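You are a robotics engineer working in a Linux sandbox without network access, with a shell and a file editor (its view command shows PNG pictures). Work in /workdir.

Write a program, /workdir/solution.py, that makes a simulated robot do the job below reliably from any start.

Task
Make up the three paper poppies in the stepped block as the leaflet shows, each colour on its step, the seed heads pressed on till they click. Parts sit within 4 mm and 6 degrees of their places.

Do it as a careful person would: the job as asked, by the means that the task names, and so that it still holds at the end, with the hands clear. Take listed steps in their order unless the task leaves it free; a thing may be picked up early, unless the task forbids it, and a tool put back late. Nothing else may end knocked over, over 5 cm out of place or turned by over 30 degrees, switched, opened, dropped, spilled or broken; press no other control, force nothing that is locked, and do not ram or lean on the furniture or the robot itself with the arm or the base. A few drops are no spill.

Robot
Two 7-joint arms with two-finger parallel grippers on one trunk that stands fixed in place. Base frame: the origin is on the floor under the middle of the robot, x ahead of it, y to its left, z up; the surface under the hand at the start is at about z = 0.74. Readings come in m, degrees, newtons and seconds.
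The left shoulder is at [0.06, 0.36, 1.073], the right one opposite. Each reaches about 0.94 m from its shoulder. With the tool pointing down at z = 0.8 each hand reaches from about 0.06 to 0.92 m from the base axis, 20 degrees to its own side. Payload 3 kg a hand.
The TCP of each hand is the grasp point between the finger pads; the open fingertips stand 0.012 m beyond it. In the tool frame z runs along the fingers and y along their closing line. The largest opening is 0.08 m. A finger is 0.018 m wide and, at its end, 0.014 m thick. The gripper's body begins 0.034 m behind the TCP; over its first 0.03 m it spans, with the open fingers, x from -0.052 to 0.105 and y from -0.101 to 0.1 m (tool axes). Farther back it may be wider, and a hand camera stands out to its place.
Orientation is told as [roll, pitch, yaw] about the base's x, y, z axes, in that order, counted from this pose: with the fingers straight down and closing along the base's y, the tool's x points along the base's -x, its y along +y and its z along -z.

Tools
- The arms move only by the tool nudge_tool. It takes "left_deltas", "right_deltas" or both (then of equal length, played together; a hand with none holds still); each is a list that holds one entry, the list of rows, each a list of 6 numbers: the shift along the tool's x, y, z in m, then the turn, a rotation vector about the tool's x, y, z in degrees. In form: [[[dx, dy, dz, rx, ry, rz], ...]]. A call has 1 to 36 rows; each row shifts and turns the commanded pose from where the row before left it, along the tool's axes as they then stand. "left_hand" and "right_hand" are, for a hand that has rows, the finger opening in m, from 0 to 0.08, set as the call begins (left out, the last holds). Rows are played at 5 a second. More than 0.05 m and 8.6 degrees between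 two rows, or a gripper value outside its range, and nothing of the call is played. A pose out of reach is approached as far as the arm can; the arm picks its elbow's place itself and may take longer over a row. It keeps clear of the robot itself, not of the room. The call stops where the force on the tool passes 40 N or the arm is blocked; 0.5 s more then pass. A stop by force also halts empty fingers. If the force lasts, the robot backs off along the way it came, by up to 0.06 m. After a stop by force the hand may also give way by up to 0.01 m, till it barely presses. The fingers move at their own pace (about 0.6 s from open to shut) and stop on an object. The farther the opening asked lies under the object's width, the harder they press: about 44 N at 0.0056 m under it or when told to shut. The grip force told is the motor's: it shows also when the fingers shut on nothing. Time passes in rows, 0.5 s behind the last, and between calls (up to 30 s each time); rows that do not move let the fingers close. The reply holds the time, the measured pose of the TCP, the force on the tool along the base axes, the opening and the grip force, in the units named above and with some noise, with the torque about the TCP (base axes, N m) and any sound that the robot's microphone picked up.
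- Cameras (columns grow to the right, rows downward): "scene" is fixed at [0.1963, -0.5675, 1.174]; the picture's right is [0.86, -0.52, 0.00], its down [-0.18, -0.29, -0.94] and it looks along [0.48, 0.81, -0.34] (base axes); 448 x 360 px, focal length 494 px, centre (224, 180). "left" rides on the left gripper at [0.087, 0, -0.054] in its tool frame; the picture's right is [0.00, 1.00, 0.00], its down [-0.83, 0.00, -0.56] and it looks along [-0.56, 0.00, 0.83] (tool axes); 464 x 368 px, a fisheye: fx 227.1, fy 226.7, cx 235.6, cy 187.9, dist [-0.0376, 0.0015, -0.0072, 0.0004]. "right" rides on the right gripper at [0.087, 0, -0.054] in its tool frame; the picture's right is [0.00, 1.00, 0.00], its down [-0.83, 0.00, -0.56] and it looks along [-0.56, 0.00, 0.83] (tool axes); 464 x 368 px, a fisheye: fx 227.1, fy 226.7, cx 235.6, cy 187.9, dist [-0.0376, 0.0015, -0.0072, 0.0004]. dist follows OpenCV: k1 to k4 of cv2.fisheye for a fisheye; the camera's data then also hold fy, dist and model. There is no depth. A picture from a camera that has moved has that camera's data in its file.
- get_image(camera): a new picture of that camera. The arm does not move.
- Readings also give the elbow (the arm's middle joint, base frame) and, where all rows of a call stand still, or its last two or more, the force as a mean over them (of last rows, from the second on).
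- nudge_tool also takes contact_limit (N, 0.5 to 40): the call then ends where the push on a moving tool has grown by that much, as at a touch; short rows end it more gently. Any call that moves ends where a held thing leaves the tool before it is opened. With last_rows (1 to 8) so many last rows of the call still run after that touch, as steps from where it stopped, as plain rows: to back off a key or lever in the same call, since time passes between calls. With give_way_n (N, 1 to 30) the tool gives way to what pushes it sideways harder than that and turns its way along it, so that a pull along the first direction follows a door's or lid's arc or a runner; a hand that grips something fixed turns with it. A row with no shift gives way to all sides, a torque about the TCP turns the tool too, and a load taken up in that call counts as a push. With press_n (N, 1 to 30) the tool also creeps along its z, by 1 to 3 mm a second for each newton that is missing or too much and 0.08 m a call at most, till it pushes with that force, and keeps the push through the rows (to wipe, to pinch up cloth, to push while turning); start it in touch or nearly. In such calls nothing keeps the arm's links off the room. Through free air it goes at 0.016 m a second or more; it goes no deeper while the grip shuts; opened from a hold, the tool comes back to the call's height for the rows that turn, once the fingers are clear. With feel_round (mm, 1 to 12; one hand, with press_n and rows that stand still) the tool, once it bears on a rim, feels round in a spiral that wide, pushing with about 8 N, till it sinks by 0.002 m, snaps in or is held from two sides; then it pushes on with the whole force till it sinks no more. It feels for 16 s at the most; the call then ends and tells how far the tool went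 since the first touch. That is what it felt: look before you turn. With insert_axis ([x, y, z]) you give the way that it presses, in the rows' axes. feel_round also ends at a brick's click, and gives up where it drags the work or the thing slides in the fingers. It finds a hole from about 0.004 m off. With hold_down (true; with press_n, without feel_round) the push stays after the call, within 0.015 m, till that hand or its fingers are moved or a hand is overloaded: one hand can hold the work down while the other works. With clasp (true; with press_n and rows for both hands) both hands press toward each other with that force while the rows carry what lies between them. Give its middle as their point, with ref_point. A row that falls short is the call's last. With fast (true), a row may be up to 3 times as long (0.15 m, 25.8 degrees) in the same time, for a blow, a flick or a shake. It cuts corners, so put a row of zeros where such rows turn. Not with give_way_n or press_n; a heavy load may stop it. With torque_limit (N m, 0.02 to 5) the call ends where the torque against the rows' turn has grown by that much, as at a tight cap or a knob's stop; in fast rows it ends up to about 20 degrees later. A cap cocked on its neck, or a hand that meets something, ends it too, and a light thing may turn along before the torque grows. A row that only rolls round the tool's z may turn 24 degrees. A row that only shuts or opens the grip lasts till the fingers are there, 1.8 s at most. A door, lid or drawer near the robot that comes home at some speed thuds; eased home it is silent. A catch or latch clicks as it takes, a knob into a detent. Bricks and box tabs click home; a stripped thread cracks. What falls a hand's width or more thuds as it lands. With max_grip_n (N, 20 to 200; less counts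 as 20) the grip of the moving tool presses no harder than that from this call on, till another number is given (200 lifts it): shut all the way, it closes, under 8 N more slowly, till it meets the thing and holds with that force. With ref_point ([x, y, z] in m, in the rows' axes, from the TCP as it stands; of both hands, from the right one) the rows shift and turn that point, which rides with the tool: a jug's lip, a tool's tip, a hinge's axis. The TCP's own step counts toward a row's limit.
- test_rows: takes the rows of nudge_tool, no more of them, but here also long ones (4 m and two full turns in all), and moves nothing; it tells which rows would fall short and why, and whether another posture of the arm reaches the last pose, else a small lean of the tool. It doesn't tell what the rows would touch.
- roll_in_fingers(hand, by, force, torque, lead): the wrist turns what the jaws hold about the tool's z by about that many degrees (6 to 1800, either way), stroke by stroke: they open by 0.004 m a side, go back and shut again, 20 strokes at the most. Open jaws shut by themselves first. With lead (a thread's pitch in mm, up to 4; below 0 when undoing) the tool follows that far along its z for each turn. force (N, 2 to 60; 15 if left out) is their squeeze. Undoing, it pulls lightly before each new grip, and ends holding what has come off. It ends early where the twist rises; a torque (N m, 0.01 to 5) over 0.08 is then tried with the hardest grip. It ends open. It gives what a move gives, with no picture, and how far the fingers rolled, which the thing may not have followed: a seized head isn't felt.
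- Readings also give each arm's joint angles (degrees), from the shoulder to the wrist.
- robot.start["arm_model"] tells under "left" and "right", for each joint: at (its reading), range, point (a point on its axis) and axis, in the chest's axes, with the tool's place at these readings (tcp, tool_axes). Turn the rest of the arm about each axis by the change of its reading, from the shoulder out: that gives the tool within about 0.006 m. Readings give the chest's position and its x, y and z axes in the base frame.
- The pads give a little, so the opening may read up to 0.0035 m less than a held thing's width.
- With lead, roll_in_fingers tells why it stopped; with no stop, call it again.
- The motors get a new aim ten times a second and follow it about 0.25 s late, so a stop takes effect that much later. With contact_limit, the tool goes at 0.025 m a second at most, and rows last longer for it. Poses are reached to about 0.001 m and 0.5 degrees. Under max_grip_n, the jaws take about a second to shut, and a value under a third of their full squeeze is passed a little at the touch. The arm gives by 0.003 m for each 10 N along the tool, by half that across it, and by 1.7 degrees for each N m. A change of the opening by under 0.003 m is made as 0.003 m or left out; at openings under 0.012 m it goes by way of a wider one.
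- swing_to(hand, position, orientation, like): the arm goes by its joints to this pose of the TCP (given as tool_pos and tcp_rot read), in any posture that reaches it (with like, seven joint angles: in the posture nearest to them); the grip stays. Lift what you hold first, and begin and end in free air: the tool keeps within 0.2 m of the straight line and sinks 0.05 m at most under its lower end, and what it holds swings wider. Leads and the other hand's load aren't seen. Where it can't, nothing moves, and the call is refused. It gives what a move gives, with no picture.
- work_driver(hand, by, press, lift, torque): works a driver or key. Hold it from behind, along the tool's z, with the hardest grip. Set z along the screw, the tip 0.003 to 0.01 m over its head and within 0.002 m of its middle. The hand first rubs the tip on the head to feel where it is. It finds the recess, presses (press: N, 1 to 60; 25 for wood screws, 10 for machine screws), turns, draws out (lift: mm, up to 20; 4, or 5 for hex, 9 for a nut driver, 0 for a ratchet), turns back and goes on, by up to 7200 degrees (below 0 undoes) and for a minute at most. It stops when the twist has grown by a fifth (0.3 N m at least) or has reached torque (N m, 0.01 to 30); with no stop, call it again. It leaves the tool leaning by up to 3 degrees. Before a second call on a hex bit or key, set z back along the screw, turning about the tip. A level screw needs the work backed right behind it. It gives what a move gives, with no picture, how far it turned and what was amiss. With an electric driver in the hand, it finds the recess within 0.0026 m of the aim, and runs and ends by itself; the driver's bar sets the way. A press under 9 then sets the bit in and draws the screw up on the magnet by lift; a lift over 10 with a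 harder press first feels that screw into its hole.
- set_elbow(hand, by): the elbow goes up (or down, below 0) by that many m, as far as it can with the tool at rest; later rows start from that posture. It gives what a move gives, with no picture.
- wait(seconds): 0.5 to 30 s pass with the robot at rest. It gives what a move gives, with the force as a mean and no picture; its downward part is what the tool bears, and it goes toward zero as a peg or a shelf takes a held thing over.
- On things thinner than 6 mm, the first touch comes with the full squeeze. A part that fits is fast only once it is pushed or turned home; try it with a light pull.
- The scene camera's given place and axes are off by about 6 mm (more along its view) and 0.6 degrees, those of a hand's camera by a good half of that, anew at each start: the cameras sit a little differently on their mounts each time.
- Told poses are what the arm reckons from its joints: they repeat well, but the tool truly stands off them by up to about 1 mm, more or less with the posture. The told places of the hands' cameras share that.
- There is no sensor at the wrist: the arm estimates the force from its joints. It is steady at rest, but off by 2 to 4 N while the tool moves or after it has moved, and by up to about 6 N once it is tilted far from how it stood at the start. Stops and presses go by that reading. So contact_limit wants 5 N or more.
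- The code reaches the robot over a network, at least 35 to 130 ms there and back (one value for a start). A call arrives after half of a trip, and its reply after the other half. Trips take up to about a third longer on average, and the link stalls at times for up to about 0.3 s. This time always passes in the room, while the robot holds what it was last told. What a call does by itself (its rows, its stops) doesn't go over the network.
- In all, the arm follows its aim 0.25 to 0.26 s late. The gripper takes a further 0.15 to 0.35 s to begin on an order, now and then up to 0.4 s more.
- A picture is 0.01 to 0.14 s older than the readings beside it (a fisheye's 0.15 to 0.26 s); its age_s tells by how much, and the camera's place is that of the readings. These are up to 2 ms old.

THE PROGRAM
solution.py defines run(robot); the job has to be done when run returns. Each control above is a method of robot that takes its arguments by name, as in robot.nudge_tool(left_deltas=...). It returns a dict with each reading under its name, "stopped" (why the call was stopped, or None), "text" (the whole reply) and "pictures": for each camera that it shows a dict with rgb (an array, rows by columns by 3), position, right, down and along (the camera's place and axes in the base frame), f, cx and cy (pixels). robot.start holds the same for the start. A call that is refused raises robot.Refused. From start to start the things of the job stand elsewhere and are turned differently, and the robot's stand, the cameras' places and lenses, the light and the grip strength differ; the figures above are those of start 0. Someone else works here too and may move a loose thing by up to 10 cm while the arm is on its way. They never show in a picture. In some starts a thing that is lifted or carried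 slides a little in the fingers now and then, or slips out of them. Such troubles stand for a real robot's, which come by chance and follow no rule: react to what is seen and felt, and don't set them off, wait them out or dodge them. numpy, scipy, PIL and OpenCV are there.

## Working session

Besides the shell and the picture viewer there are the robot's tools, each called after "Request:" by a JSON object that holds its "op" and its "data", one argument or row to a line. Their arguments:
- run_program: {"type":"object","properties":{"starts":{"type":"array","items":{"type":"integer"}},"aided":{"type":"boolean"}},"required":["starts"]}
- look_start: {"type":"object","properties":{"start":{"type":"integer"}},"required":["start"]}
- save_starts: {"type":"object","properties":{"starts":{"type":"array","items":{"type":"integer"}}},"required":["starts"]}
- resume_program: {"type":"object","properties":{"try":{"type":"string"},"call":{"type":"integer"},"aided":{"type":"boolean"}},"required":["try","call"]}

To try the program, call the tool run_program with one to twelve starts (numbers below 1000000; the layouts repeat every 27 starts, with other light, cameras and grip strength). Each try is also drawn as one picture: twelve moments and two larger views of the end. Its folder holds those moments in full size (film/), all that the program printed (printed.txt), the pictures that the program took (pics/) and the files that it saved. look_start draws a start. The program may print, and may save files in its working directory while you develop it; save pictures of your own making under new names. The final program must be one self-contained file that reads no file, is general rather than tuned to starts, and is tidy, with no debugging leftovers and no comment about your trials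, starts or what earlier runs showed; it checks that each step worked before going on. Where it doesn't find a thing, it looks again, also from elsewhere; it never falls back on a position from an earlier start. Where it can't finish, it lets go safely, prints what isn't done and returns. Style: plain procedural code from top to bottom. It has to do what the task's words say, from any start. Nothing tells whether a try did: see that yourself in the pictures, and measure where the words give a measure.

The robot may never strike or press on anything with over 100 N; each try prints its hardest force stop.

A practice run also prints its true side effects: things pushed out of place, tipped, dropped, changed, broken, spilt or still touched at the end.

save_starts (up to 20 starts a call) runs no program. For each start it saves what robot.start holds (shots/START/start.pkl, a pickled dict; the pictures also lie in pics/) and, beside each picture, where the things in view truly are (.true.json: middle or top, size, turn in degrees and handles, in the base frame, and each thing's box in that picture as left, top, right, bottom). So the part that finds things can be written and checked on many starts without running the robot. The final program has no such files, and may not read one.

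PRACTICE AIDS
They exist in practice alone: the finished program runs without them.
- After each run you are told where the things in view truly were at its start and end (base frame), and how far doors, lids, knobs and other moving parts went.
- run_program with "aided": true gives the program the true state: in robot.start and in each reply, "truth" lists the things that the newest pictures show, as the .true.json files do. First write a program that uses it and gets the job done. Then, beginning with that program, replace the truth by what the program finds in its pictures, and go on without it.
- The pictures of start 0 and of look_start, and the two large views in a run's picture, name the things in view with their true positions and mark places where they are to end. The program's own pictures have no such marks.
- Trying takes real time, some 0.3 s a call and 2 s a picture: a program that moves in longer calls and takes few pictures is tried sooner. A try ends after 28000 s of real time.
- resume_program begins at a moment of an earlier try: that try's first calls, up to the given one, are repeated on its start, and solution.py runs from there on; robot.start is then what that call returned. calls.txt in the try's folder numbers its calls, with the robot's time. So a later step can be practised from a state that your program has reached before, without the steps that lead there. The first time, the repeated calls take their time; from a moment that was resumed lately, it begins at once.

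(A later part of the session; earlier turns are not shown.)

Request:
{"op": "run_program", "data": {
  "starts": [1024,1025,1026,1027,1028,1029,1030,1031,1032,1033,1034,1035]
}}

```text
start 1024: the program ran to its end; ended at 1155 s after 739 calls; force stops 0; side effects: none; picture: runs/065_start1024/film.png
truly, at the start (base frame, m): stepped block middle [0.665, 0.263, 0.767], turned -93.0 degrees; poppy stem middle [0.76, 0.058, 0.814], turned -94.0 degrees; leaf collar middle [0.459, 0.425, 0.751], turned 81.0 degrees; large orange petal cup middle [0.659, -0.036, 0.754], turned 83.0 degrees; small orange petal cup middle [0.797, 0.444, 0.753], turned 114.0 degrees; poppy stem middle [0.756, 0.006, 0.814], turned -94.0 degrees; leaf collar middle [0.508, 0.311, 0.751], turned -179.0 degrees; large yellow petal cup middle [0.56, 0.386, 0.754], turned 175.0 degrees; small yellow petal cup middle [0.764, 0.146, 0.753], turned -134.0 degrees; poppy stem middle [0.752, -0.046, 0.814], turned -94.0 degrees; leaf collar middle [0.494, 0.155, 0.751], turned -118.0 degrees; large pink petal cup middle [0.616, 0.516, 0.754], turned -91.0 degrees; small pink petal cup middle [0.777, 0.283, 0.753], turned -118.0 degrees; seed head middle [0.512, -0.09, 0.749], turned 76.0 degrees; seed head middle [0.824, 0.007, 0.749], turned -132.0 degrees; seed head middle [0.617, 0.077, 0.749], turned -136.0 degrees
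truly, at the end (base frame, m): stepped block middle [0.665, 0.263, 0.767], turned -93.0 degrees; poppy stem middle [0.66, 0.17, 0.814], turned -82.0 degrees; leaf collar middle [0.665, 0.263, 0.819], turned 34.0 degrees; large orange petal cup middle [0.669, 0.358, 0.896], turned 124.0 degrees; small orange petal cup middle [0.669, 0.357, 0.903], turned 32.0 degrees; poppy stem middle [0.665, 0.263, 0.826], turned -81.0 degrees; leaf collar middle [0.67, 0.357, 0.831], turned 122.0 degrees; large yellow petal cup middle [0.665, 0.263, 0.884], turned 123.0 degrees; small yellow petal cup middle [0.664, 0.263, 0.891], turned -57.0 degrees; poppy stem middle [0.669, 0.357, 0.838], turned -82.0 degrees; leaf collar middle [0.66, 0.17, 0.807], turned -73.0 degrees; large pink petal cup middle [0.66, 0.17, 0.872], turned -163.0 degrees; small pink petal cup middle [0.66, 0.17, 0.879], turned -146.0 degrees; seed head middle [0.66, 0.17, 0.89], turned -71.0 degrees; seed head middle [0.665, 0.263, 0.902], turned -35.0 degrees; seed head middle [0.669, 0.357, 0.914], turned -55.0 degrees
collar: the fingers missed the head
collar: the head is not where it was
The three poppies are made up.

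start 1025: the program ran to its end; ended at 936 s after 637 calls; force stops 0; side effects: none; picture: runs/065_start1025/film.png
truly, at the start (base frame, m): stepped block middle [0.629, 0.242, 0.767], turned -81.0 degrees; poppy stem middle [0.784, 0.005, 0.814], turned -82.0 degrees; leaf collar middle [0.495, 0.401, 0.751], turned -18.0 degrees; large orange petal cup middle [0.677, -0.006, 0.754], turned 169.0 degrees; small orange petal cup middle [0.733, 0.377, 0.753], turned -5.0 degrees; poppy stem middle [0.791, -0.047, 0.814], turned -82.0 degrees; leaf collar middle [0.513, 0.296, 0.751], turned -28.0 degrees; large yellow petal cup middle [0.554, 0.558, 0.754], turned 170.0 degrees; small yellow petal cup middle [0.76, 0.11, 0.753], turned -79.0 degrees; poppy stem middle [0.798, -0.098, 0.814], turned -82.0 degrees; leaf collar middle [0.484, 0.204, 0.751], turned -64.0 degrees; large pink petal cup middle [0.709, 0.478, 0.754], turned 15.0 degrees; small pink petal cup middle [0.755, 0.291, 0.753], turned -26.0 degrees; seed head middle [0.529, 0.08, 0.749], turned 65.0 degrees; seed head middle [0.572, 0.048, 0.749], turned 83.0 degrees; seed head middle [0.561, -0.04, 0.749], turned 87.0 degrees
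truly, at the end (base frame, m): stepped block middle [0.629, 0.242, 0.767], turned -81.0 degrees; poppy stem middle [0.643, 0.15, 0.814], turned -90.0 degrees; leaf collar middle [0.629, 0.242, 0.819], turned -135.0 degrees; large orange petal cup middle [0.615, 0.335, 0.896], turned -153.0 degrees; small orange petal cup middle [0.615, 0.335, 0.903], turned 44.0 degrees; poppy stem middle [0.629, 0.242, 0.826], turned -75.0 degrees; leaf collar middle [0.615, 0.336, 0.831], turned -48.0 degrees; large yellow petal cup middle [0.629, 0.243, 0.884], turned 135.0 degrees; small yellow petal cup middle [0.629, 0.242, 0.891], turned 44.0 degrees; poppy stem middle [0.615, 0.336, 0.838], turned -58.0 degrees; leaf collar middle [0.643, 0.15, 0.807], turned -63.0 degrees; large pink petal cup middle [0.643, 0.15, 0.872], turned -84.0 degrees; small pink petal cup middle [0.643, 0.15, 0.879], turned -47.0 degrees; seed head middle [0.615, 0.336, 0.914], turned -63.0 degrees; seed head middle [0.629, 0.242, 0.902], turned -52.0 degrees; seed head middle [0.643, 0.15, 0.89], turned -66.0 degrees
The three poppies are made up.

start 1026: the program ran to its end; ended at 928 s after 643 calls; force stops 0; side effects: none; picture: runs/065_start1026/film.png
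truly, at the start (base frame, m): stepped block middle [0.649, 0.236, 0.767], turned -93.0 degrees; poppy stem middle [0.783, 0.013, 0.814], turned -85.0 degrees; leaf collar middle [0.482, 0.094, 0.751], turned -173.0 degrees; large orange petal cup middle [0.643, 0.01, 0.754], turned 101.0 degrees; small orange petal cup middle [0.758, 0.451, 0.753], turned -163.0 degrees; poppy stem middle [0.787, -0.039, 0.814], turned -85.0 degrees; leaf collar middle [0.545, 0.006, 0.751], turned 119.0 degrees; large yellow petal cup middle [0.441, 0.45, 0.754], turned 124.0 degrees; small yellow petal cup middle [0.538, 0.256, 0.753], turned 4.0 degrees; poppy stem middle [0.792, -0.091, 0.814], turned -85.0 degrees; leaf collar middle [0.409, 0.226, 0.751], turned 86.0 degrees; large pink petal cup middle [0.648, 0.482, 0.754], turned 48.0 degrees; small pink petal cup middle [0.766, 0.221, 0.753], turned -38.0 degrees; seed head middle [0.523, 0.333, 0.749], turned 15.0 degrees; seed head middle [0.505, 0.157, 0.749], turned 93.0 degrees; seed head middle [0.551, -0.087, 0.749], turned -5.0 degrees
truly, at the end (base frame, m): stepped block middle [0.649, 0.236, 0.767], turned -93.0 degrees; poppy stem middle [0.644, 0.143, 0.814], turned -88.0 degrees; leaf collar middle [0.65, 0.236, 0.819], turned -147.0 degrees; large orange petal cup middle [0.654, 0.33, 0.896], turned 123.0 degrees; small orange petal cup middle [0.654, 0.33, 0.903], turned -59.0 degrees; poppy stem middle [0.649, 0.236, 0.826], turned -88.0 degrees; leaf collar middle [0.654, 0.331, 0.831], turned 122.0 degrees; large yellow petal cup middle [0.649, 0.236, 0.884], turned 123.0 degrees; small yellow petal cup middle [0.649, 0.237, 0.891], turned -60.0 degrees; poppy stem middle [0.654, 0.33, 0.838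], turned -58.0 degrees; leaf collar middle [0.644, 0.143, 0.807], turned 107.0 degrees; large pink petal cup middle [0.644, 0.143, 0.872], turned 51.0 degrees; small pink petal cup middle [0.644, 0.143, 0.879], turned -147.0 degrees; seed head middle [0.649, 0.236, 0.902], turned -53.0 degrees; seed head middle [0.644, 0.143, 0.89], turned -75.0 degrees; seed head middle [0.654, 0.33, 0.914], turned -48.0 degrees
The three poppies are made up.

start 1027: the program ran to its end; ended at 1001 s after 682 calls; force stops 0; side effects: none; picture: runs/065_start1027/film.png
truly, at the start (base frame, m): stepped block middle [0.621, 0.311, 0.767], turned -87.0 degrees; poppy stem middle [0.799, 0.007, 0.814], turned -83.0 degrees; leaf collar middle [0.729, 0.297, 0.751], turned -134.0 degrees; large orange petal cup middle [0.647, -0.074, 0.754], turned -10.0 degrees; small orange petal cup middle [0.765, 0.39, 0.753], turned -70.0 degrees; poppy stem middle [0.806, -0.045, 0.814], turned -83.0 degrees; leaf collar middle [0.746, 0.1, 0.751], turned 95.0 degrees; large yellow petal cup middle [0.435, 0.523, 0.754], turned -127.0 degrees; small yellow petal cup middle [0.448, 0.225, 0.753], turned 1.0 degrees; poppy stem middle [0.812, -0.096, 0.814], turned -83.0 degrees; leaf collar middle [0.473, 0.104, 0.751], turned 80.0 degrees; large pink petal cup middle [0.744, 0.508, 0.754], turned -19.0 degrees; small pink petal cup middle [0.791, 0.2, 0.753], turned -174.0 degrees; seed head middle [0.647, 0.093, 0.749], turned 93.0 degrees; seed head middle [0.55, 0.04, 0.749], turned -90.0 degrees; seed head middle [0.393, 0.159, 0.749], turned -152.0 degrees
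truly, at the end (base frame, m): stepped block middle [0.621, 0.311, 0.767], turned -87.0 degrees; poppy stem middle [0.626, 0.217, 0.814], turned -81.0 degrees; leaf collar middle [0.621, 0.311, 0.819], turned 41.0 degrees; large orange petal cup middle [0.615, 0.405, 0.896], turned 58.0 degrees; small orange petal cup middle [0.615, 0.405, 0.903], turned 40.0 degrees; poppy stem middle [0.621, 0.311, 0.826], turned -83.0 degrees; leaf collar middle [0.615, 0.405, 0.831], turned 128.0 degrees; large yellow petal cup middle [0.621, 0.311, 0.884], turned -155.0 degrees; small yellow petal cup middle [0.621, 0.311, 0.891], turned 39.0 degrees; poppy stem middle [0.615, 0.405, 0.838], turned -66.0 degrees; leaf collar middle [0.626, 0.217, 0.807], turned 113.0 degrees; large pink petal cup middle [0.626, 0.218, 0.872], turned -159.0 degrees; small pink petal cup middle [0.627, 0.218, 0.879], turned 128.0 degrees; seed head middle [0.626, 0.217, 0.89], turned -57.0 degrees; seed head middle [0.621, 0.311, 0.902], turned -49.0 degrees; seed head middle [0.615, 0.405, 0.914], turned -41.0 degrees
The three poppies are made up.

start 1028: the program ran to its end; ended at 980 s after 666 calls; force stops 0; side effects: none; picture: runs/065_start1028/film.png
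truly, at the start (base frame, m): stepped block middle [0.642, 0.259, 0.767], turned -98.0 degrees; poppy stem middle [0.772, 0.055, 0.814], turned -97.0 degrees; leaf collar middle [0.473, 0.33, 0.751], turned 64.0 degrees; large orange petal cup middle [0.664, -0.001, 0.754], turned -1.0 degrees; small orange petal cup middle [0.747, 0.267, 0.753], turned 95.0 degrees; poppy stem middle [0.766, 0.004, 0.814], turned -97.0 degrees; leaf collar middle [0.457, 0.089, 0.751], turned -24.0 degrees; large yellow petal cup middle [0.567, 0.503, 0.754], turned 25.0 degrees; small yellow petal cup middle [0.567, 0.061, 0.753], turned 162.0 degrees; poppy stem middle [0.759, -0.048, 0.814], turned -97.0 degrees; leaf collar middle [0.677, -0.11, 0.751], turned -3.0 degrees; large pink petal cup middle [0.727, 0.484, 0.754], turned -142.0 degrees; small pink petal cup middle [0.741, 0.18, 0.753], turned -93.0 degrees; seed head middle [0.81, -0.12, 0.749], turned 21.0 degrees; seed head middle [0.457, -0.045, 0.749], turned 69.0 degrees; seed head middle [0.654, 0.074, 0.749], turned 44.0 degrees
truly, at the end (base frame, m): stepped block middle [0.642, 0.259, 0.767], turned -98.0 degrees; poppy stem middle [0.642, 0.259, 0.826], turned -102.0 degrees; leaf collar middle [0.63, 0.166, 0.807], turned 102.0 degrees; large orange petal cup middle [0.655, 0.352, 0.896], turned 46.0 degrees; small orange petal cup middle [0.655, 0.352, 0.903], turned 30.0 degrees; poppy stem middle [0.629, 0.166, 0.814], turned -89.0 degrees; leaf collar middle [0.642, 0.26, 0.819], turned 29.0 degrees; large yellow petal cup middle [0.642, 0.26, 0.884], turned -27.0 degrees; small yellow petal cup middle [0.642, 0.26, 0.891], turned 118.0 degrees; poppy stem middle [0.655, 0.352, 0.838], turned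 -87.0 degrees; leaf collar middle [0.655, 0.352, 0.831], turned -62.0 degrees; large pink petal cup middle [0.63, 0.166, 0.872], turned 47.0 degrees; small pink petal cup middle [0.629, 0.166, 0.879], turned -150.0 degrees; seed head middle [0.655, 0.352, 0.914], turned -25.0 degrees; seed head middle [0.629, 0.166, 0.89], turned -57.0 degrees; seed head middle [0.642, 0.259, 0.902], turned -65.0 degrees
The three poppies are made up.

start 1029: the program ran to its end; ended at 1066 s after 699 calls; force stops 0; side effects: none; picture: runs/065_start1029/film.png
truly, at the start (base frame, m): stepped block middle [0.673, 0.23, 0.767], turned -83.0 degrees; poppy stem middle [0.835, 0.061, 0.814], turned -84.0 degrees; leaf collar middle [0.529, 0.2, 0.751], turned 72.0 degrees; large orange petal cup middle [0.559, -0.118, 0.754], turned -38.0 degrees; small orange petal cup middle [0.815, 0.207, 0.753], turned 93.0 degrees; poppy stem middle [0.84, 0.009, 0.814], turned -84.0 degrees; leaf collar middle [0.696, 0.439, 0.751], turned -177.0 degrees; large yellow petal cup middle [0.39, 0.405, 0.754], turned 47.0 degrees; small yellow petal cup middle [0.686, -0.107, 0.753], turned -57.0 degrees; poppy stem middle [0.845, -0.042, 0.814], turned -84.0 degrees; leaf collar middle [0.355, 0.188, 0.751], turned 10.0 degrees; large pink petal cup middle [0.581, 0.499, 0.754], turned 108.0 degrees; small pink petal cup middle [0.553, 0.349, 0.753], turned 17.0 degrees; seed head middle [0.685, 0.03, 0.749], turned -45.0 degrees; seed head middle [0.76, -0.037, 0.749], turned 55.0 degrees; seed head middle [0.578, 0.084, 0.749], turned -143.0 degrees
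truly, at the end (base frame, m): stepped block middle [0.673, 0.23, 0.767], turned -83.0 degrees; poppy stem middle [0.685, 0.137, 0.814], turned -123.0 degrees; leaf collar middle [0.686, 0.137, 0.807], turned 118.0 degrees; large orange petal cup middle [0.661, 0.324, 0.896], turned -11.0 degrees; small orange petal cup middle [0.66, 0.324, 0.903], turned 46.0 degrees; poppy stem middle [0.673, 0.231, 0.826], turned -79.0 degrees; leaf collar middle [0.672, 0.23, 0.819], turned 43.0 degrees; large yellow petal cup middle [0.673, 0.231, 0.884], turned 62.0 degrees; small yellow petal cup middle [0.673, 0.231, 0.891], turned -48.0 degrees; poppy stem middle [0.661, 0.324, 0.838], turned -90.0 degrees; leaf collar middle [0.661, 0.324, 0.831], turned -48.0 degrees; large pink petal cup middle [0.686, 0.138, 0.872], turned 62.0 degrees; small pink petal cup middle [0.685, 0.138, 0.879], turned -46.0 degrees; seed head middle [0.673, 0.231, 0.902], turned -63.0 degrees; seed head middle [0.661, 0.324, 0.914], turned -72.0 degrees; seed head middle [0.685, 0.137, 0.89], turned -20.0 degrees
head: the left hand did not get there: stopped in row 4 (left hand): the held thing left the tool; the commanded pose is now the measured one
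The three poppies are made up.

start 1030: the program ran to its end; ended at 1173 s after 662 calls; force stops 0; side effects: none; picture: runs/065_start1030/film.png
truly, at the start (base frame, m): stepped block middle [0.692, 0.354, 0.767], turned 74.0 degrees; poppy stem middle [0.829, 0.204, 0.814], turned -91.0 degrees; leaf collar middle [0.525, 0.429, 0.751], turned -37.0 degrees; large orange petal cup middle [0.682, 0.132, 0.754], turned -102.0 degrees; small orange petal cup middle [0.834, 0.44, 0.753], turned -56.0 degrees; poppy stem middle [0.828, 0.152, 0.814], turned -91.0 degrees; leaf collar middle [0.428, 0.121, 0.751], turned 40.0 degrees; large yellow petal cup middle [0.654, 0.57, 0.754], turned -9.0 degrees; small yellow petal cup middle [0.502, 0.291, 0.753], turned 30.0 degrees; poppy stem middle [0.827, 0.1, 0.814], turned -91.0 degrees; leaf collar middle [0.577, 0.014, 0.751], turned 50.0 degrees; large pink petal cup middle [0.796, 0.573, 0.754], turned 129.0 degrees; small pink petal cup middle [0.835, 0.282, 0.753], turned -145.0 degrees; seed head middle [0.586, 0.11, 0.749], turned -177.0 degrees; seed head middle [0.863, 0.009, 0.749], turned 49.0 degrees; seed head middle [0.77, 0.005, 0.749], turned -109.0 degrees
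truly, at the end (base frame, m): stepped block middle [0.692, 0.354, 0.767], turned 74.0 degrees; poppy stem middle [0.718, 0.445, 0.814], turned -32.0 degrees; leaf collar middle [0.717, 0.445, 0.807], turned -86.0 degrees; large orange petal cup middle [0.682, 0.132, 0.754], turned -102.0 degrees; small orange petal cup middle [0.513, 0.556, 0.753], turned -55.0 degrees; poppy stem middle [0.692, 0.355, 0.826], turned -62.0 degrees; leaf collar middle [0.415, 0.189, 0.752], turned 40.0 degrees; large yellow petal cup middle [0.654, 0.57, 0.754], turned -9.0 degrees; small yellow petal cup middle [0.502, 0.291, 0.753], turned 30.0 degrees; poppy stem middle [0.666, 0.264, 0.839], turned -107.0 degrees; leaf collar middle [0.692, 0.354, 0.819], turned -159.0 degrees; large pink petal cup middle [0.796, 0.573, 0.754], turned 129.0 degrees; small pink petal cup middle [0.835, 0.282, 0.753], turned -145.0 degrees; seed head middle [0.586, 0.11, 0.749], turned -177.0 degrees; seed head middle [0.394, 0.004, 0.749], turned 54.0 degrees; seed head middle [0.416, -0.117, 0.749], turned -64.0 degrees
collar: the left hand did not get there: stopped in row 10 (left hand): the held thing left the tool; the commanded pose is now the measured one
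collar: the head is not where it was
collar: no collar is to be seen
collar: no collar is to be seen
collar: no collar is to be seen
collar: no collar is to be seen
Not done: the collar of the orange flower is not on, nor what comes after it

start 1031: the program ran to its end; ended at 1087 s after 680 calls; force stops 0; side effects: none; picture: runs/065_start1031/film.png
truly, at the start (base frame, m): stepped block middle [0.68, 0.242, 0.767], turned -85.0 degrees; poppy stem middle [0.809, 0.121, 0.814], turned -97.0 degrees; leaf collar middle [0.575, 0.375, 0.751], turned -95.0 degrees; large orange petal cup middle [0.664, -0.002, 0.754], turned -168.0 degrees; small orange petal cup middle [0.779, 0.492, 0.753], turned -52.0 degrees; poppy stem middle [0.803, 0.069, 0.814], turned -97.0 degrees; leaf collar middle [0.476, 0.515, 0.751], turned 66.0 degrees; large yellow petal cup middle [0.573, 0.628, 0.754], turned -169.0 degrees; small yellow petal cup middle [0.533, 0.206, 0.753], turned 174.0 degrees; poppy stem middle [0.796, 0.018, 0.814], turned -97.0 degrees; leaf collar middle [0.44, 0.158, 0.751], turned 99.0 degrees; large pink petal cup middle [0.648, 0.505, 0.754], turned -17.0 degrees; small pink petal cup middle [0.783, 0.251, 0.753], turned 32.0 degrees; seed head middle [0.516, 0.27, 0.749], turned 151.0 degrees; seed head middle [0.455, 0.369, 0.749], turned 58.0 degrees; seed head middle [0.87, -0.109, 0.749], turned 125.0 degrees
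truly, at the end (base frame, m): stepped block middle [0.68, 0.242, 0.767], turned -85.0 degrees; poppy stem middle [0.68, 0.242, 0.826], turned 176.0 degrees; leaf collar middle [0.68, 0.241, 0.819], turned -138.0 degrees; large orange petal cup middle [0.672, 0.336, 0.896], turned -158.0 degrees; small orange petal cup middle [0.672, 0.336, 0.903], turned 131.0 degrees; poppy stem middle [0.688, 0.148, 0.814], turned -48.0 degrees; leaf collar middle [0.672, 0.336, 0.831], turned 130.0 degrees; large yellow petal cup middle [0.68, 0.242, 0.884], turned 133.0 degrees; small yellow petal cup middle [0.681, 0.242, 0.891], turned 128.0 degrees; poppy stem middle [0.672, 0.336, 0.838], turned -109.0 degrees; leaf collar middle [0.688, 0.148, 0.807], turned 115.0 degrees; large pink petal cup middle [0.688, 0.148, 0.872], turned -13.0 degrees; small pink petal cup middle [0.688, 0.148, 0.879], turned 40.0 degrees; seed head middle [0.688, 0.148, 0.89], turned -70.0 degrees; seed head middle [0.68, 0.242, 0.902], turned -47.0 degrees; seed head middle [0.672, 0.336, 0.914], turned -111.0 degrees
stem: the head is not where it was
The three poppies are made up.

start 1032: the program ran to its end; ended at 975 s after 661 calls; force stops 0; side effects: none; picture: runs/065_start1032/film.png
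truly, at the start (base frame, m): stepped block middle [0.681, 0.223, 0.767], turned -91.0 degrees; poppy stem middle [0.803, 0.057, 0.814], turned -103.0 degrees; leaf collar middle [0.523, 0.334, 0.751], turned 26.0 degrees; large orange petal cup middle [0.497, -0.082, 0.754], turned -92.0 degrees; small orange petal cup middle [0.803, 0.43, 0.753], turned 122.0 degrees; poppy stem middle [0.792, 0.006, 0.814], turned -103.0 degrees; leaf collar middle [0.503, 0.241, 0.751], turned 80.0 degrees; large yellow petal cup middle [0.44, 0.486, 0.754], turned -157.0 degrees; small yellow petal cup middle [0.782, 0.15, 0.753], turned -79.0 degrees; poppy stem middle [0.781, -0.045, 0.814], turned -103.0 degrees; leaf collar middle [0.463, 0.075, 0.751], turned -99.0 degrees; large pink petal cup middle [0.687, 0.478, 0.754], turned -28.0 degrees; small pink petal cup middle [0.656, 0.033, 0.753], turned 11.0 degrees; seed head middle [0.555, 0.125, 0.749], turned 138.0 degrees; seed head middle [0.442, 0.159, 0.749], turned 89.0 degrees; seed head middle [0.876, -0.052, 0.749], turned 9.0 degrees
truly, at the end (base frame, m): stepped block middle [0.681, 0.223, 0.767], turned -91.0 degrees; poppy stem middle [0.68, 0.129, 0.814], turned -73.0 degrees; leaf collar middle [0.682, 0.318, 0.831], turned -56.0 degrees; large orange petal cup middle [0.682, 0.318, 0.896], turned -17.0 degrees; small orange petal cup middle [0.682, 0.318, 0.903], turned 34.0 degrees; poppy stem middle [0.681, 0.224, 0.826], turned -73.0 degrees; leaf collar middle [0.679, 0.129, 0.807], turned 109.0 degrees; large yellow petal cup middle [0.681, 0.224, 0.884], turned -163.0 degrees; small yellow petal cup middle [0.681, 0.224, 0.891], turned -147.0 degrees; poppy stem middle [0.682, 0.317,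 0.838], turned -104.0 degrees; leaf collar middle [0.681, 0.224, 0.819], turned -144.0 degrees; large pink petal cup middle [0.68, 0.129, 0.872], turned -91.0 degrees; small pink petal cup middle [0.68, 0.129, 0.879], turned 33.0 degrees; seed head middle [0.681, 0.224, 0.902], turned -72.0 degrees; seed head middle [0.68, 0.129, 0.89], turned -78.0 degrees; seed head middle [0.682, 0.318, 0.914], turned -37.0 degrees
The three poppies are made up.

start 1033: the program ran to its end; ended at 1062 s after 702 calls; force stops 0; side effects: none; picture: runs/065_start1033/film.png
truly, at the start (base frame, m): stepped block middle [0.571, 0.294, 0.767], turned 92.0 degrees; poppy stem middle [0.808, 0.116, 0.814], turned -88.0 degrees; leaf collar middle [0.439, 0.358, 0.751], turned 124.0 degrees; large orange petal cup middle [0.455, 0.15, 0.754], turned -90.0 degrees; small orange petal cup middle [0.803, 0.456, 0.753], turned 32.0 degrees; poppy stem middle [0.81, 0.064, 0.814], turned -88.0 degrees; leaf collar middle [0.496, 0.021, 0.751], turned -103.0 degrees; large yellow petal cup middle [0.498, 0.501, 0.754], turned 76.0 degrees; small yellow petal cup middle [0.733, -0.054, 0.753], turned 5.0 degrees; poppy stem middle [0.813, 0.013, 0.814], turned -88.0 degrees; leaf collar middle [0.589, -0.053, 0.751], turned 21.0 degrees; large pink petal cup middle [0.691, 0.451, 0.754], turned 19.0 degrees; small pink petal cup middle [0.789, 0.242, 0.753], turned -150.0 degrees; seed head middle [0.574, 0.014, 0.749], turned -19.0 degrees; seed head middle [0.412, 0.282, 0.749], turned -62.0 degrees; seed head middle [0.566, 0.099, 0.749], turned -152.0 degrees
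truly, at the end (base frame, m): stepped block middle [0.571, 0.294, 0.767], turned 92.0 degrees; poppy stem middle [0.567, 0.387, 0.814], turned -71.0 degrees; leaf collar middle [0.567, 0.388, 0.807], turned 114.0 degrees; large orange petal cup middle [0.574, 0.199, 0.896], turned -120.0 degrees; small orange petal cup middle [0.574, 0.2, 0.903], turned 37.0 degrees; poppy stem middle [0.571, 0.294, 0.826], turned -86.0 degrees; leaf collar middle [0.57, 0.295, 0.819], turned -140.0 degrees; large yellow petal cup middle [0.57, 0.294, 0.884], turned 21.0 degrees; small yellow petal cup middle [0.57, 0.294, 0.891], turned 41.0 degrees; poppy stem middle [0.575, 0.2, 0.838], turned -118.0 degrees; leaf collar middle [0.575, 0.2, 0.831], turned 127.0 degrees; large pink petal cup middle [0.566, 0.387, 0.872], turned 20.0 degrees; small pink petal cup middle [0.567, 0.387, 0.879], turned -143.0 degrees; seed head middle [0.57, 0.294, 0.902], turned -71.0 degrees; seed head middle [0.567, 0.387, 0.89], turned -37.0 degrees; seed head middle [0.575, 0.2, 0.914], turned -46.0 degrees
collar: the left hand did not get there: stopped in row 5 (left hand): the held thing left the tool; the commanded pose is now the measured one
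collar: the left hand did not get there: stopped in row 5 (left hand): the held thing left the tool; the commanded pose is now the measured one
The three poppies are made up.

start 1034: the program ran to its end; ended at 1206 s after 823 calls; force stops 0; side effects: none; picture: runs/065_start1034/film.png
truly, at the start (base frame, m): stepped block middle [0.727, 0.308, 0.767], turned -88.0 degrees; poppy stem middle [0.82, 0.062, 0.814], turned -79.0 degrees; leaf collar middle [0.539, 0.381, 0.751], turned -18.0 degrees; large orange petal cup middle [0.51, 0.208, 0.754], turned 105.0 degrees; small orange petal cup middle [0.601, 0.641, 0.753], turned 5.0 degrees; poppy stem middle [0.83, 0.011, 0.814], turned -79.0 degrees; leaf collar middle [0.831, 0.174, 0.751], turned -148.0 degrees; large yellow petal cup middle [0.506, 0.484, 0.754], turned -59.0 degrees; small yellow petal cup middle [0.731, -0.07, 0.753], turned 79.0 degrees; poppy stem middle [0.84, -0.04, 0.814], turned -79.0 degrees; leaf collar middle [0.572, 0.07, 0.751], turned 131.0 degrees; large pink petal cup middle [0.686, 0.534, 0.754], turned -84.0 degrees; small pink petal cup middle [0.814, 0.498, 0.753], turned -81.0 degrees; seed head middle [0.606, 0.313, 0.749], turned -60.0 degrees; seed head middle [0.61, -0.012, 0.749], turned -59.0 degrees; seed head middle [0.618, 0.228, 0.749], turned 27.0 degrees
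truly, at the end (base frame, m): stepped block middle [0.727, 0.308, 0.767], turned -88.0 degrees; poppy stem middle [0.729, 0.214, 0.814], turned -78.0 degrees; leaf collar middle [0.723, 0.402, 0.831], turned -53.0 degrees; large orange petal cup middle [0.723, 0.402, 0.896], turned 130.0 degrees; small orange petal cup middle [0.723, 0.402, 0.903], turned -54.0 degrees; poppy stem middle [0.726, 0.308, 0.826], turned -76.0 degrees; leaf collar middle [0.726, 0.308, 0.819], turned -142.0 degrees; large yellow petal cup middle [0.727, 0.308, 0.884], turned -88.0 degrees; small yellow petal cup middle [0.726, 0.308, 0.891], turned 127.0 degrees; poppy stem middle [0.723, 0.402, 0.838], turned -75.0 degrees; leaf collar middle [0.729, 0.213, 0.807], turned 110.0 degrees; large pink petal cup middle [0.729, 0.214, 0.872], turned -87.0 degrees; small pink petal cup middle [0.73, 0.214, 0.879], turned 39.0 degrees; seed head middle [0.729, 0.214, 0.89], turned -33.0 degrees; seed head middle [0.723, 0.402, 0.914], turned -43.0 degrees; seed head middle [0.726, 0.308, 0.902], turned -34.0 degrees
stem: the collar is not where it was
stem: the left hand did not get there: stopped in row 9 (left hand): the held thing left the tool; the commanded pose is now the measured one
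The three poppies are made up.

start 1035: the program ran to its end; ended at 1067 s after 665 calls; force stops 0; side effects: none; picture: runs/065_start1035/film.png
truly, at the start (base frame, m): stepped block middle [0.67, 0.309, 0.767], turned -91.0 degrees; poppy stem middle [0.762, 0.022, 0.814], turned -74.0 degrees; leaf collar middle [0.547, 0.265, 0.751], turned -93.0 degrees; large orange petal cup middle [0.552, 0.026, 0.754], turned -175.0 degrees; small orange petal cup middle [0.466, 0.345, 0.753], turned -102.0 degrees; poppy stem middle [0.776, -0.028, 0.814], turned -74.0 degrees; leaf collar middle [0.817, 0.184, 0.751], turned 113.0 degrees; large yellow petal cup middle [0.539, 0.497, 0.754], turned 17.0 degrees; small yellow petal cup middle [0.534, 0.142, 0.753], turned 81.0 degrees; poppy stem middle [0.79, -0.078, 0.814], turned -74.0 degrees; leaf collar middle [0.455, -0.097, 0.751], turned -9.0 degrees; large pink petal cup middle [0.784, 0.44, 0.754], turned -144.0 degrees; small pink petal cup middle [0.786, 0.293, 0.753], turned 29.0 degrees; seed head middle [0.591, 0.235, 0.749], turned -21.0 degrees; seed head middle [0.448, 0.188, 0.749], turned 139.0 degrees; seed head middle [0.434, 0.269, 0.749], turned -16.0 degrees
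truly, at the end (base frame, m): stepped block middle [0.67, 0.309, 0.767], turned -91.0 degrees; poppy stem middle [0.669, 0.215, 0.814], turned -59.0 degrees; leaf collar middle [0.669, 0.215, 0.807], turned -72.0 degrees; large orange petal cup middle [0.671, 0.403, 0.896], turned -161.0 degrees; small orange petal cup middle [0.671, 0.403, 0.903], turned -52.0 degrees; poppy stem middle [0.67, 0.309, 0.826], turned -75.0 degrees; leaf collar middle [0.67, 0.309, 0.819], turned 35.0 degrees; large yellow petal cup middle [0.67, 0.308, 0.884], turned -19.0 degrees; small yellow petal cup middle [0.669, 0.308, 0.891], turned 126.0 degrees; poppy stem middle [0.671, 0.403, 0.838], turned -60.0 degrees; leaf collar middle [0.672, 0.403, 0.831], turned -54.0 degrees; large pink petal cup middle [0.669, 0.215, 0.872], turned -162.0 degrees; small pink petal cup middle [0.669, 0.215, 0.879], turned -54.0 degrees; seed head middle [0.671, 0.403, 0.914], turned -19.0 degrees; seed head middle [0.67, 0.309, 0.902], turned -48.0 degrees; seed head middle [0.669, 0.215, 0.89], turned -51.0 degrees
stem: the collar is not where it was
The three poppies are made up.
```

```bash
cd /workdir/tmp; cmp ../solution.py final_v3.py && echo same; cat > yaw065.py <<'EOF'
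# block yaw; collars, large, small in the order orange, yellow, pink (from the end-of-run listing)
R={1024:(-93,(122,34,-73),(124,123,-163),(32,-57,-146)),
1025:(-81,(-48,-135,-63),(-153,135,-84),(44,44,-47)),
1026:(-93,(122,-147,107),(123,123,51),(-59,-60,-147)),
1027:(-87,(128,41,113),(58,-155,-159),(40,39,128)),
1028:(-98,(-62,29,102),(46,-27,47),(30,118,-150)),
1029:(-83,(-48,43,118),(-11,62,62),(46,-48,-46)),
1031:(-85,(130,-138,115),(-158,133,-13),(131,128,40)),
1032:(-91,(-56,-144,109),(-17,-163,-91),(34,-147,33)),
1033:(92,(127,-140,114),(-120,21,20),(37,41,-143)),
1034:(-88,(-53,-142,110),(130,-88,-87),(-54,127,39)),
1035:(-91,(-54,35,-72),(-161,-19,-162),(-52,126,-54))}
w=lambda v,p:(v+p/2)%p-p/2
for s,(b,c,l,m) in R.items():
    o=[[int(w(y-b-t,180)) for y,t in zip(c,(35,-53,20))],[int(w(y-b,72)) for y in l],[int(w(y-b-36,90)) for y in m]]
    print(s,o,'<<<' if max(abs(v) for r in o for v in r)>5 else '')
EOF
python3 yaw065.py; ls ../runs/065_start1030 ../runs/065_start1030/pics | head -30; ls ../runs/065_start1030/pics | wc -l; grep -n "left the tool\|heard" ../runs/065_start1030/calls.txt | head; wc -l ../runs/065_start1030/calls.txt
```

```text
same
1024 [[0, 0, 0], [1, 0, 2], [-1, 0, 1]] 
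1025 [[-2, -1, -2], [0, 0, -3], [-1, -1, -2]] 
1026 [[0, -1, 0], [0, 0, 0], [-2, -3, 0]] 
1027 [[0, 1, 0], [1, 4, 0], [1, 0, -1]] 
1028 [[1, 0, 0], [0, -1, 1], [2, 0, 2]] 
1029 [[0, -1, 1], [0, 1, 1], [3, -1, 1]] 
1031 [[0, 0, 0], [-1, 2, 0], [0, -3, -1]] 
1032 [[0, 0, 0], [2, 0, 0], [-1, -2, -2]] 
1033 [[0, 1, 2], [4, 1, 0], [-1, 3, -1]] 
1034 [[0, -1, -2], [2, 0, 1], [-2, -1, 1]] 
1035 [[2, -1, -1], [2, 0, 1], [3, 1, 1]] 
../runs/065_start1030:
calls.txt
film
film.png
pics
printed.txt
solution.py

../runs/065_start1030/pics:
000_left.json
000_left.png
000_right.json
000_right.png
000_scene.json
000_scene.png
005_left.json
005_left.png
007_left.json
007_left.png
010_left.json
010_left.png
014_left.json
014_left.png
016_left.json
016_left.png
019_left.json
019_left.png
021_left.json
021_left.png
026_right.json
452
662 ../runs/065_start1030/calls.txt
```

View /workdir/runs/065_start1030/film.png

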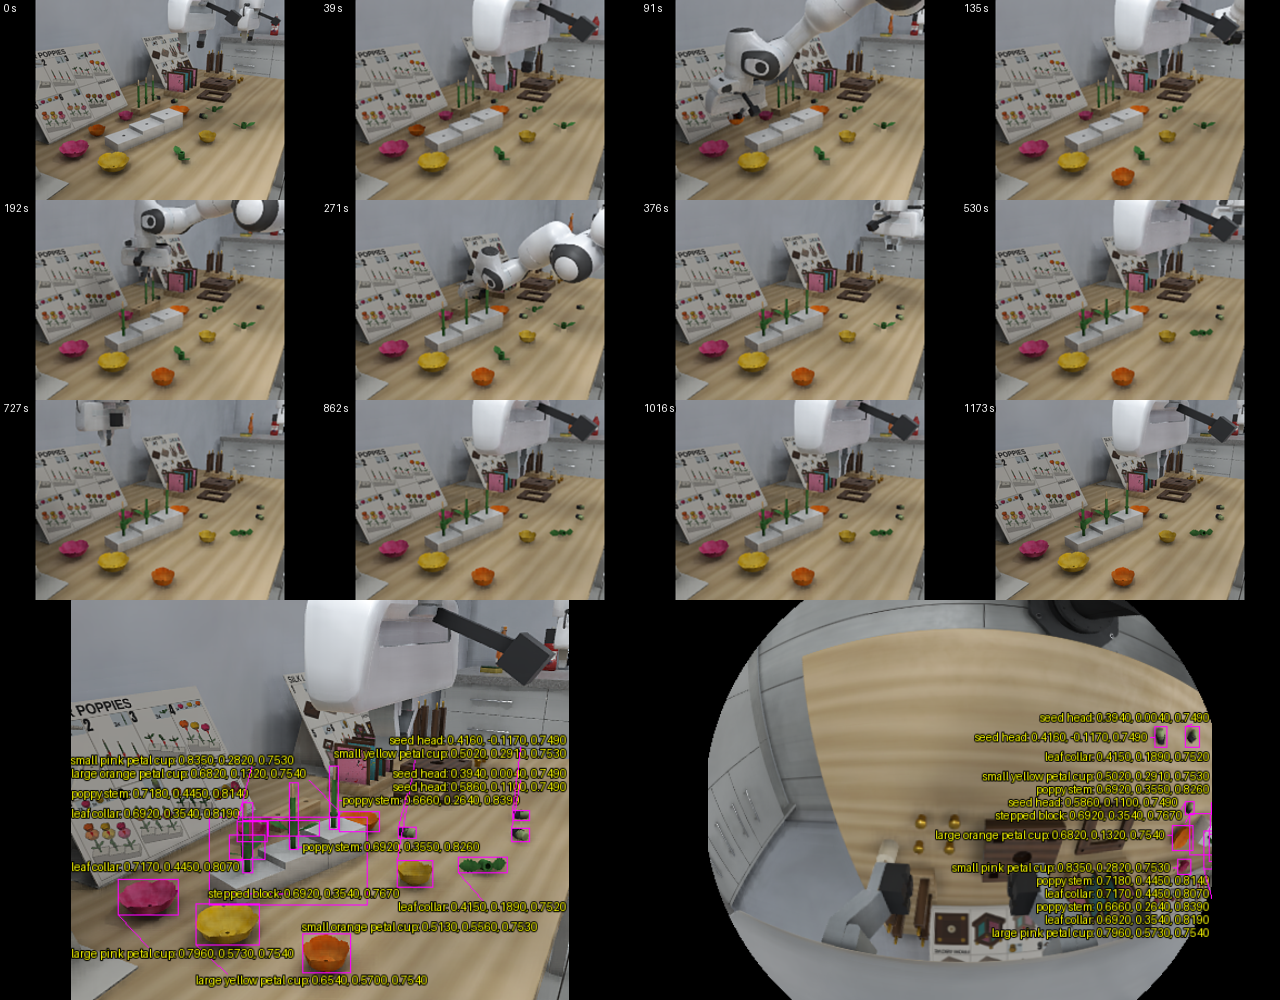

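```bash
cd /workdir/tmp; cat crop.py; sed -n 215,262p ../runs/065_start1030/calls.txt | cut -c1-170; cat ../runs/065_start1030/pics/021_left.json
```

```text
"""crop.py dir x y z radius_px scale pic1 pic2 ... : crops of unaided pics round a world point"""
import sys,json,numpy as np,cv2
exec(''.join(open(f'/workdir/dev/p{k}.py').read() for k in range(1,3)))
d=sys.argv[1]; P=np.array(list(map(float,sys.argv[2:5]))); R=int(sys.argv[5]); S=float(sys.argv[6]); T=[]
for n in sys.argv[7:]:
    j=json.load(open(f'/workdir/runs/{d}/pics/{n}.json')); im=cv2.imread(f'/workdir/runs/{d}/pics/{n}.png')
    v={**j,'pose':frame(j['position'],np.array([j['right'],j['down'],j['along']]).T)}
    c=project(v,P[None])[0].round().astype(int)
    im=cv2.copyMakeBorder(im,300,300,300,300,0)[c[1]+300-R:c[1]+300+R,c[0]+300-R:c[0]+300+R]
    im=cv2.resize(im,None,fx=S,fy=S,interpolation=cv2.INTER_CUBIC); cv2.putText(im,n,(4,14),0,.5,(0,255,255),1); T.append(im)
while len(T)%3: T.append(0*T[0])
cv2.imwrite('m1.png',np.vstack([np.hstack(T[i:i+3]) for i in range(0,len(T),3)]))
215 361.4 s nudge_tool
216 363.2 s nudge_tool
217 365.0 s nudge_tool
218 365.1 s get_image
219 367.5 s nudge_tool
220 369.3 s nudge_tool
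221 369.4 s get_image
222 370.6 s nudge_tool
223 370.6 s get_image
224 371.2 s test_rows
225 376.2 s nudge_tool
226 378.6 s nudge_tool
227 378.6 s get_image
228 379.7 s nudge_tool
229 382.3 s nudge_tool
230 382.4 s get_image
231 383.4 s nudge_tool
232 384.4 s nudge_tool
233 385.4 s nudge_tool
234 388.0 s nudge_tool
235 389.6 s nudge_tool
236 392.1 s nudge_tool
237 393.1 s nudge_tool
238 394.1 s nudge_tool
239 397.7 s nudge_tool
240 397.7 s get_image
241 400.1 s nudge_tool
242 400.2 s get_image
243 403.6 s nudge_tool
244 403.7 s get_image
245 409.3 s nudge_tool
246 410.2 s set_elbow
247 410.2 s get_image
248 413.4 s nudge_tool
249 414.7 s set_elbow
250 414.8 s get_image
251 420.4 s nudge_tool
252 421.3 s set_elbow
253 421.4 s get_image
254 423.8 s nudge_tool
255 423.8 s get_image
256 427.6 s nudge_tool
257 429.0 s set_elbow
258 431.6 s nudge_tool
259 431.7 s get_image
260 433.9 s nudge_tool
261 434.8 s set_elbow
262 434.9 s get_image
```

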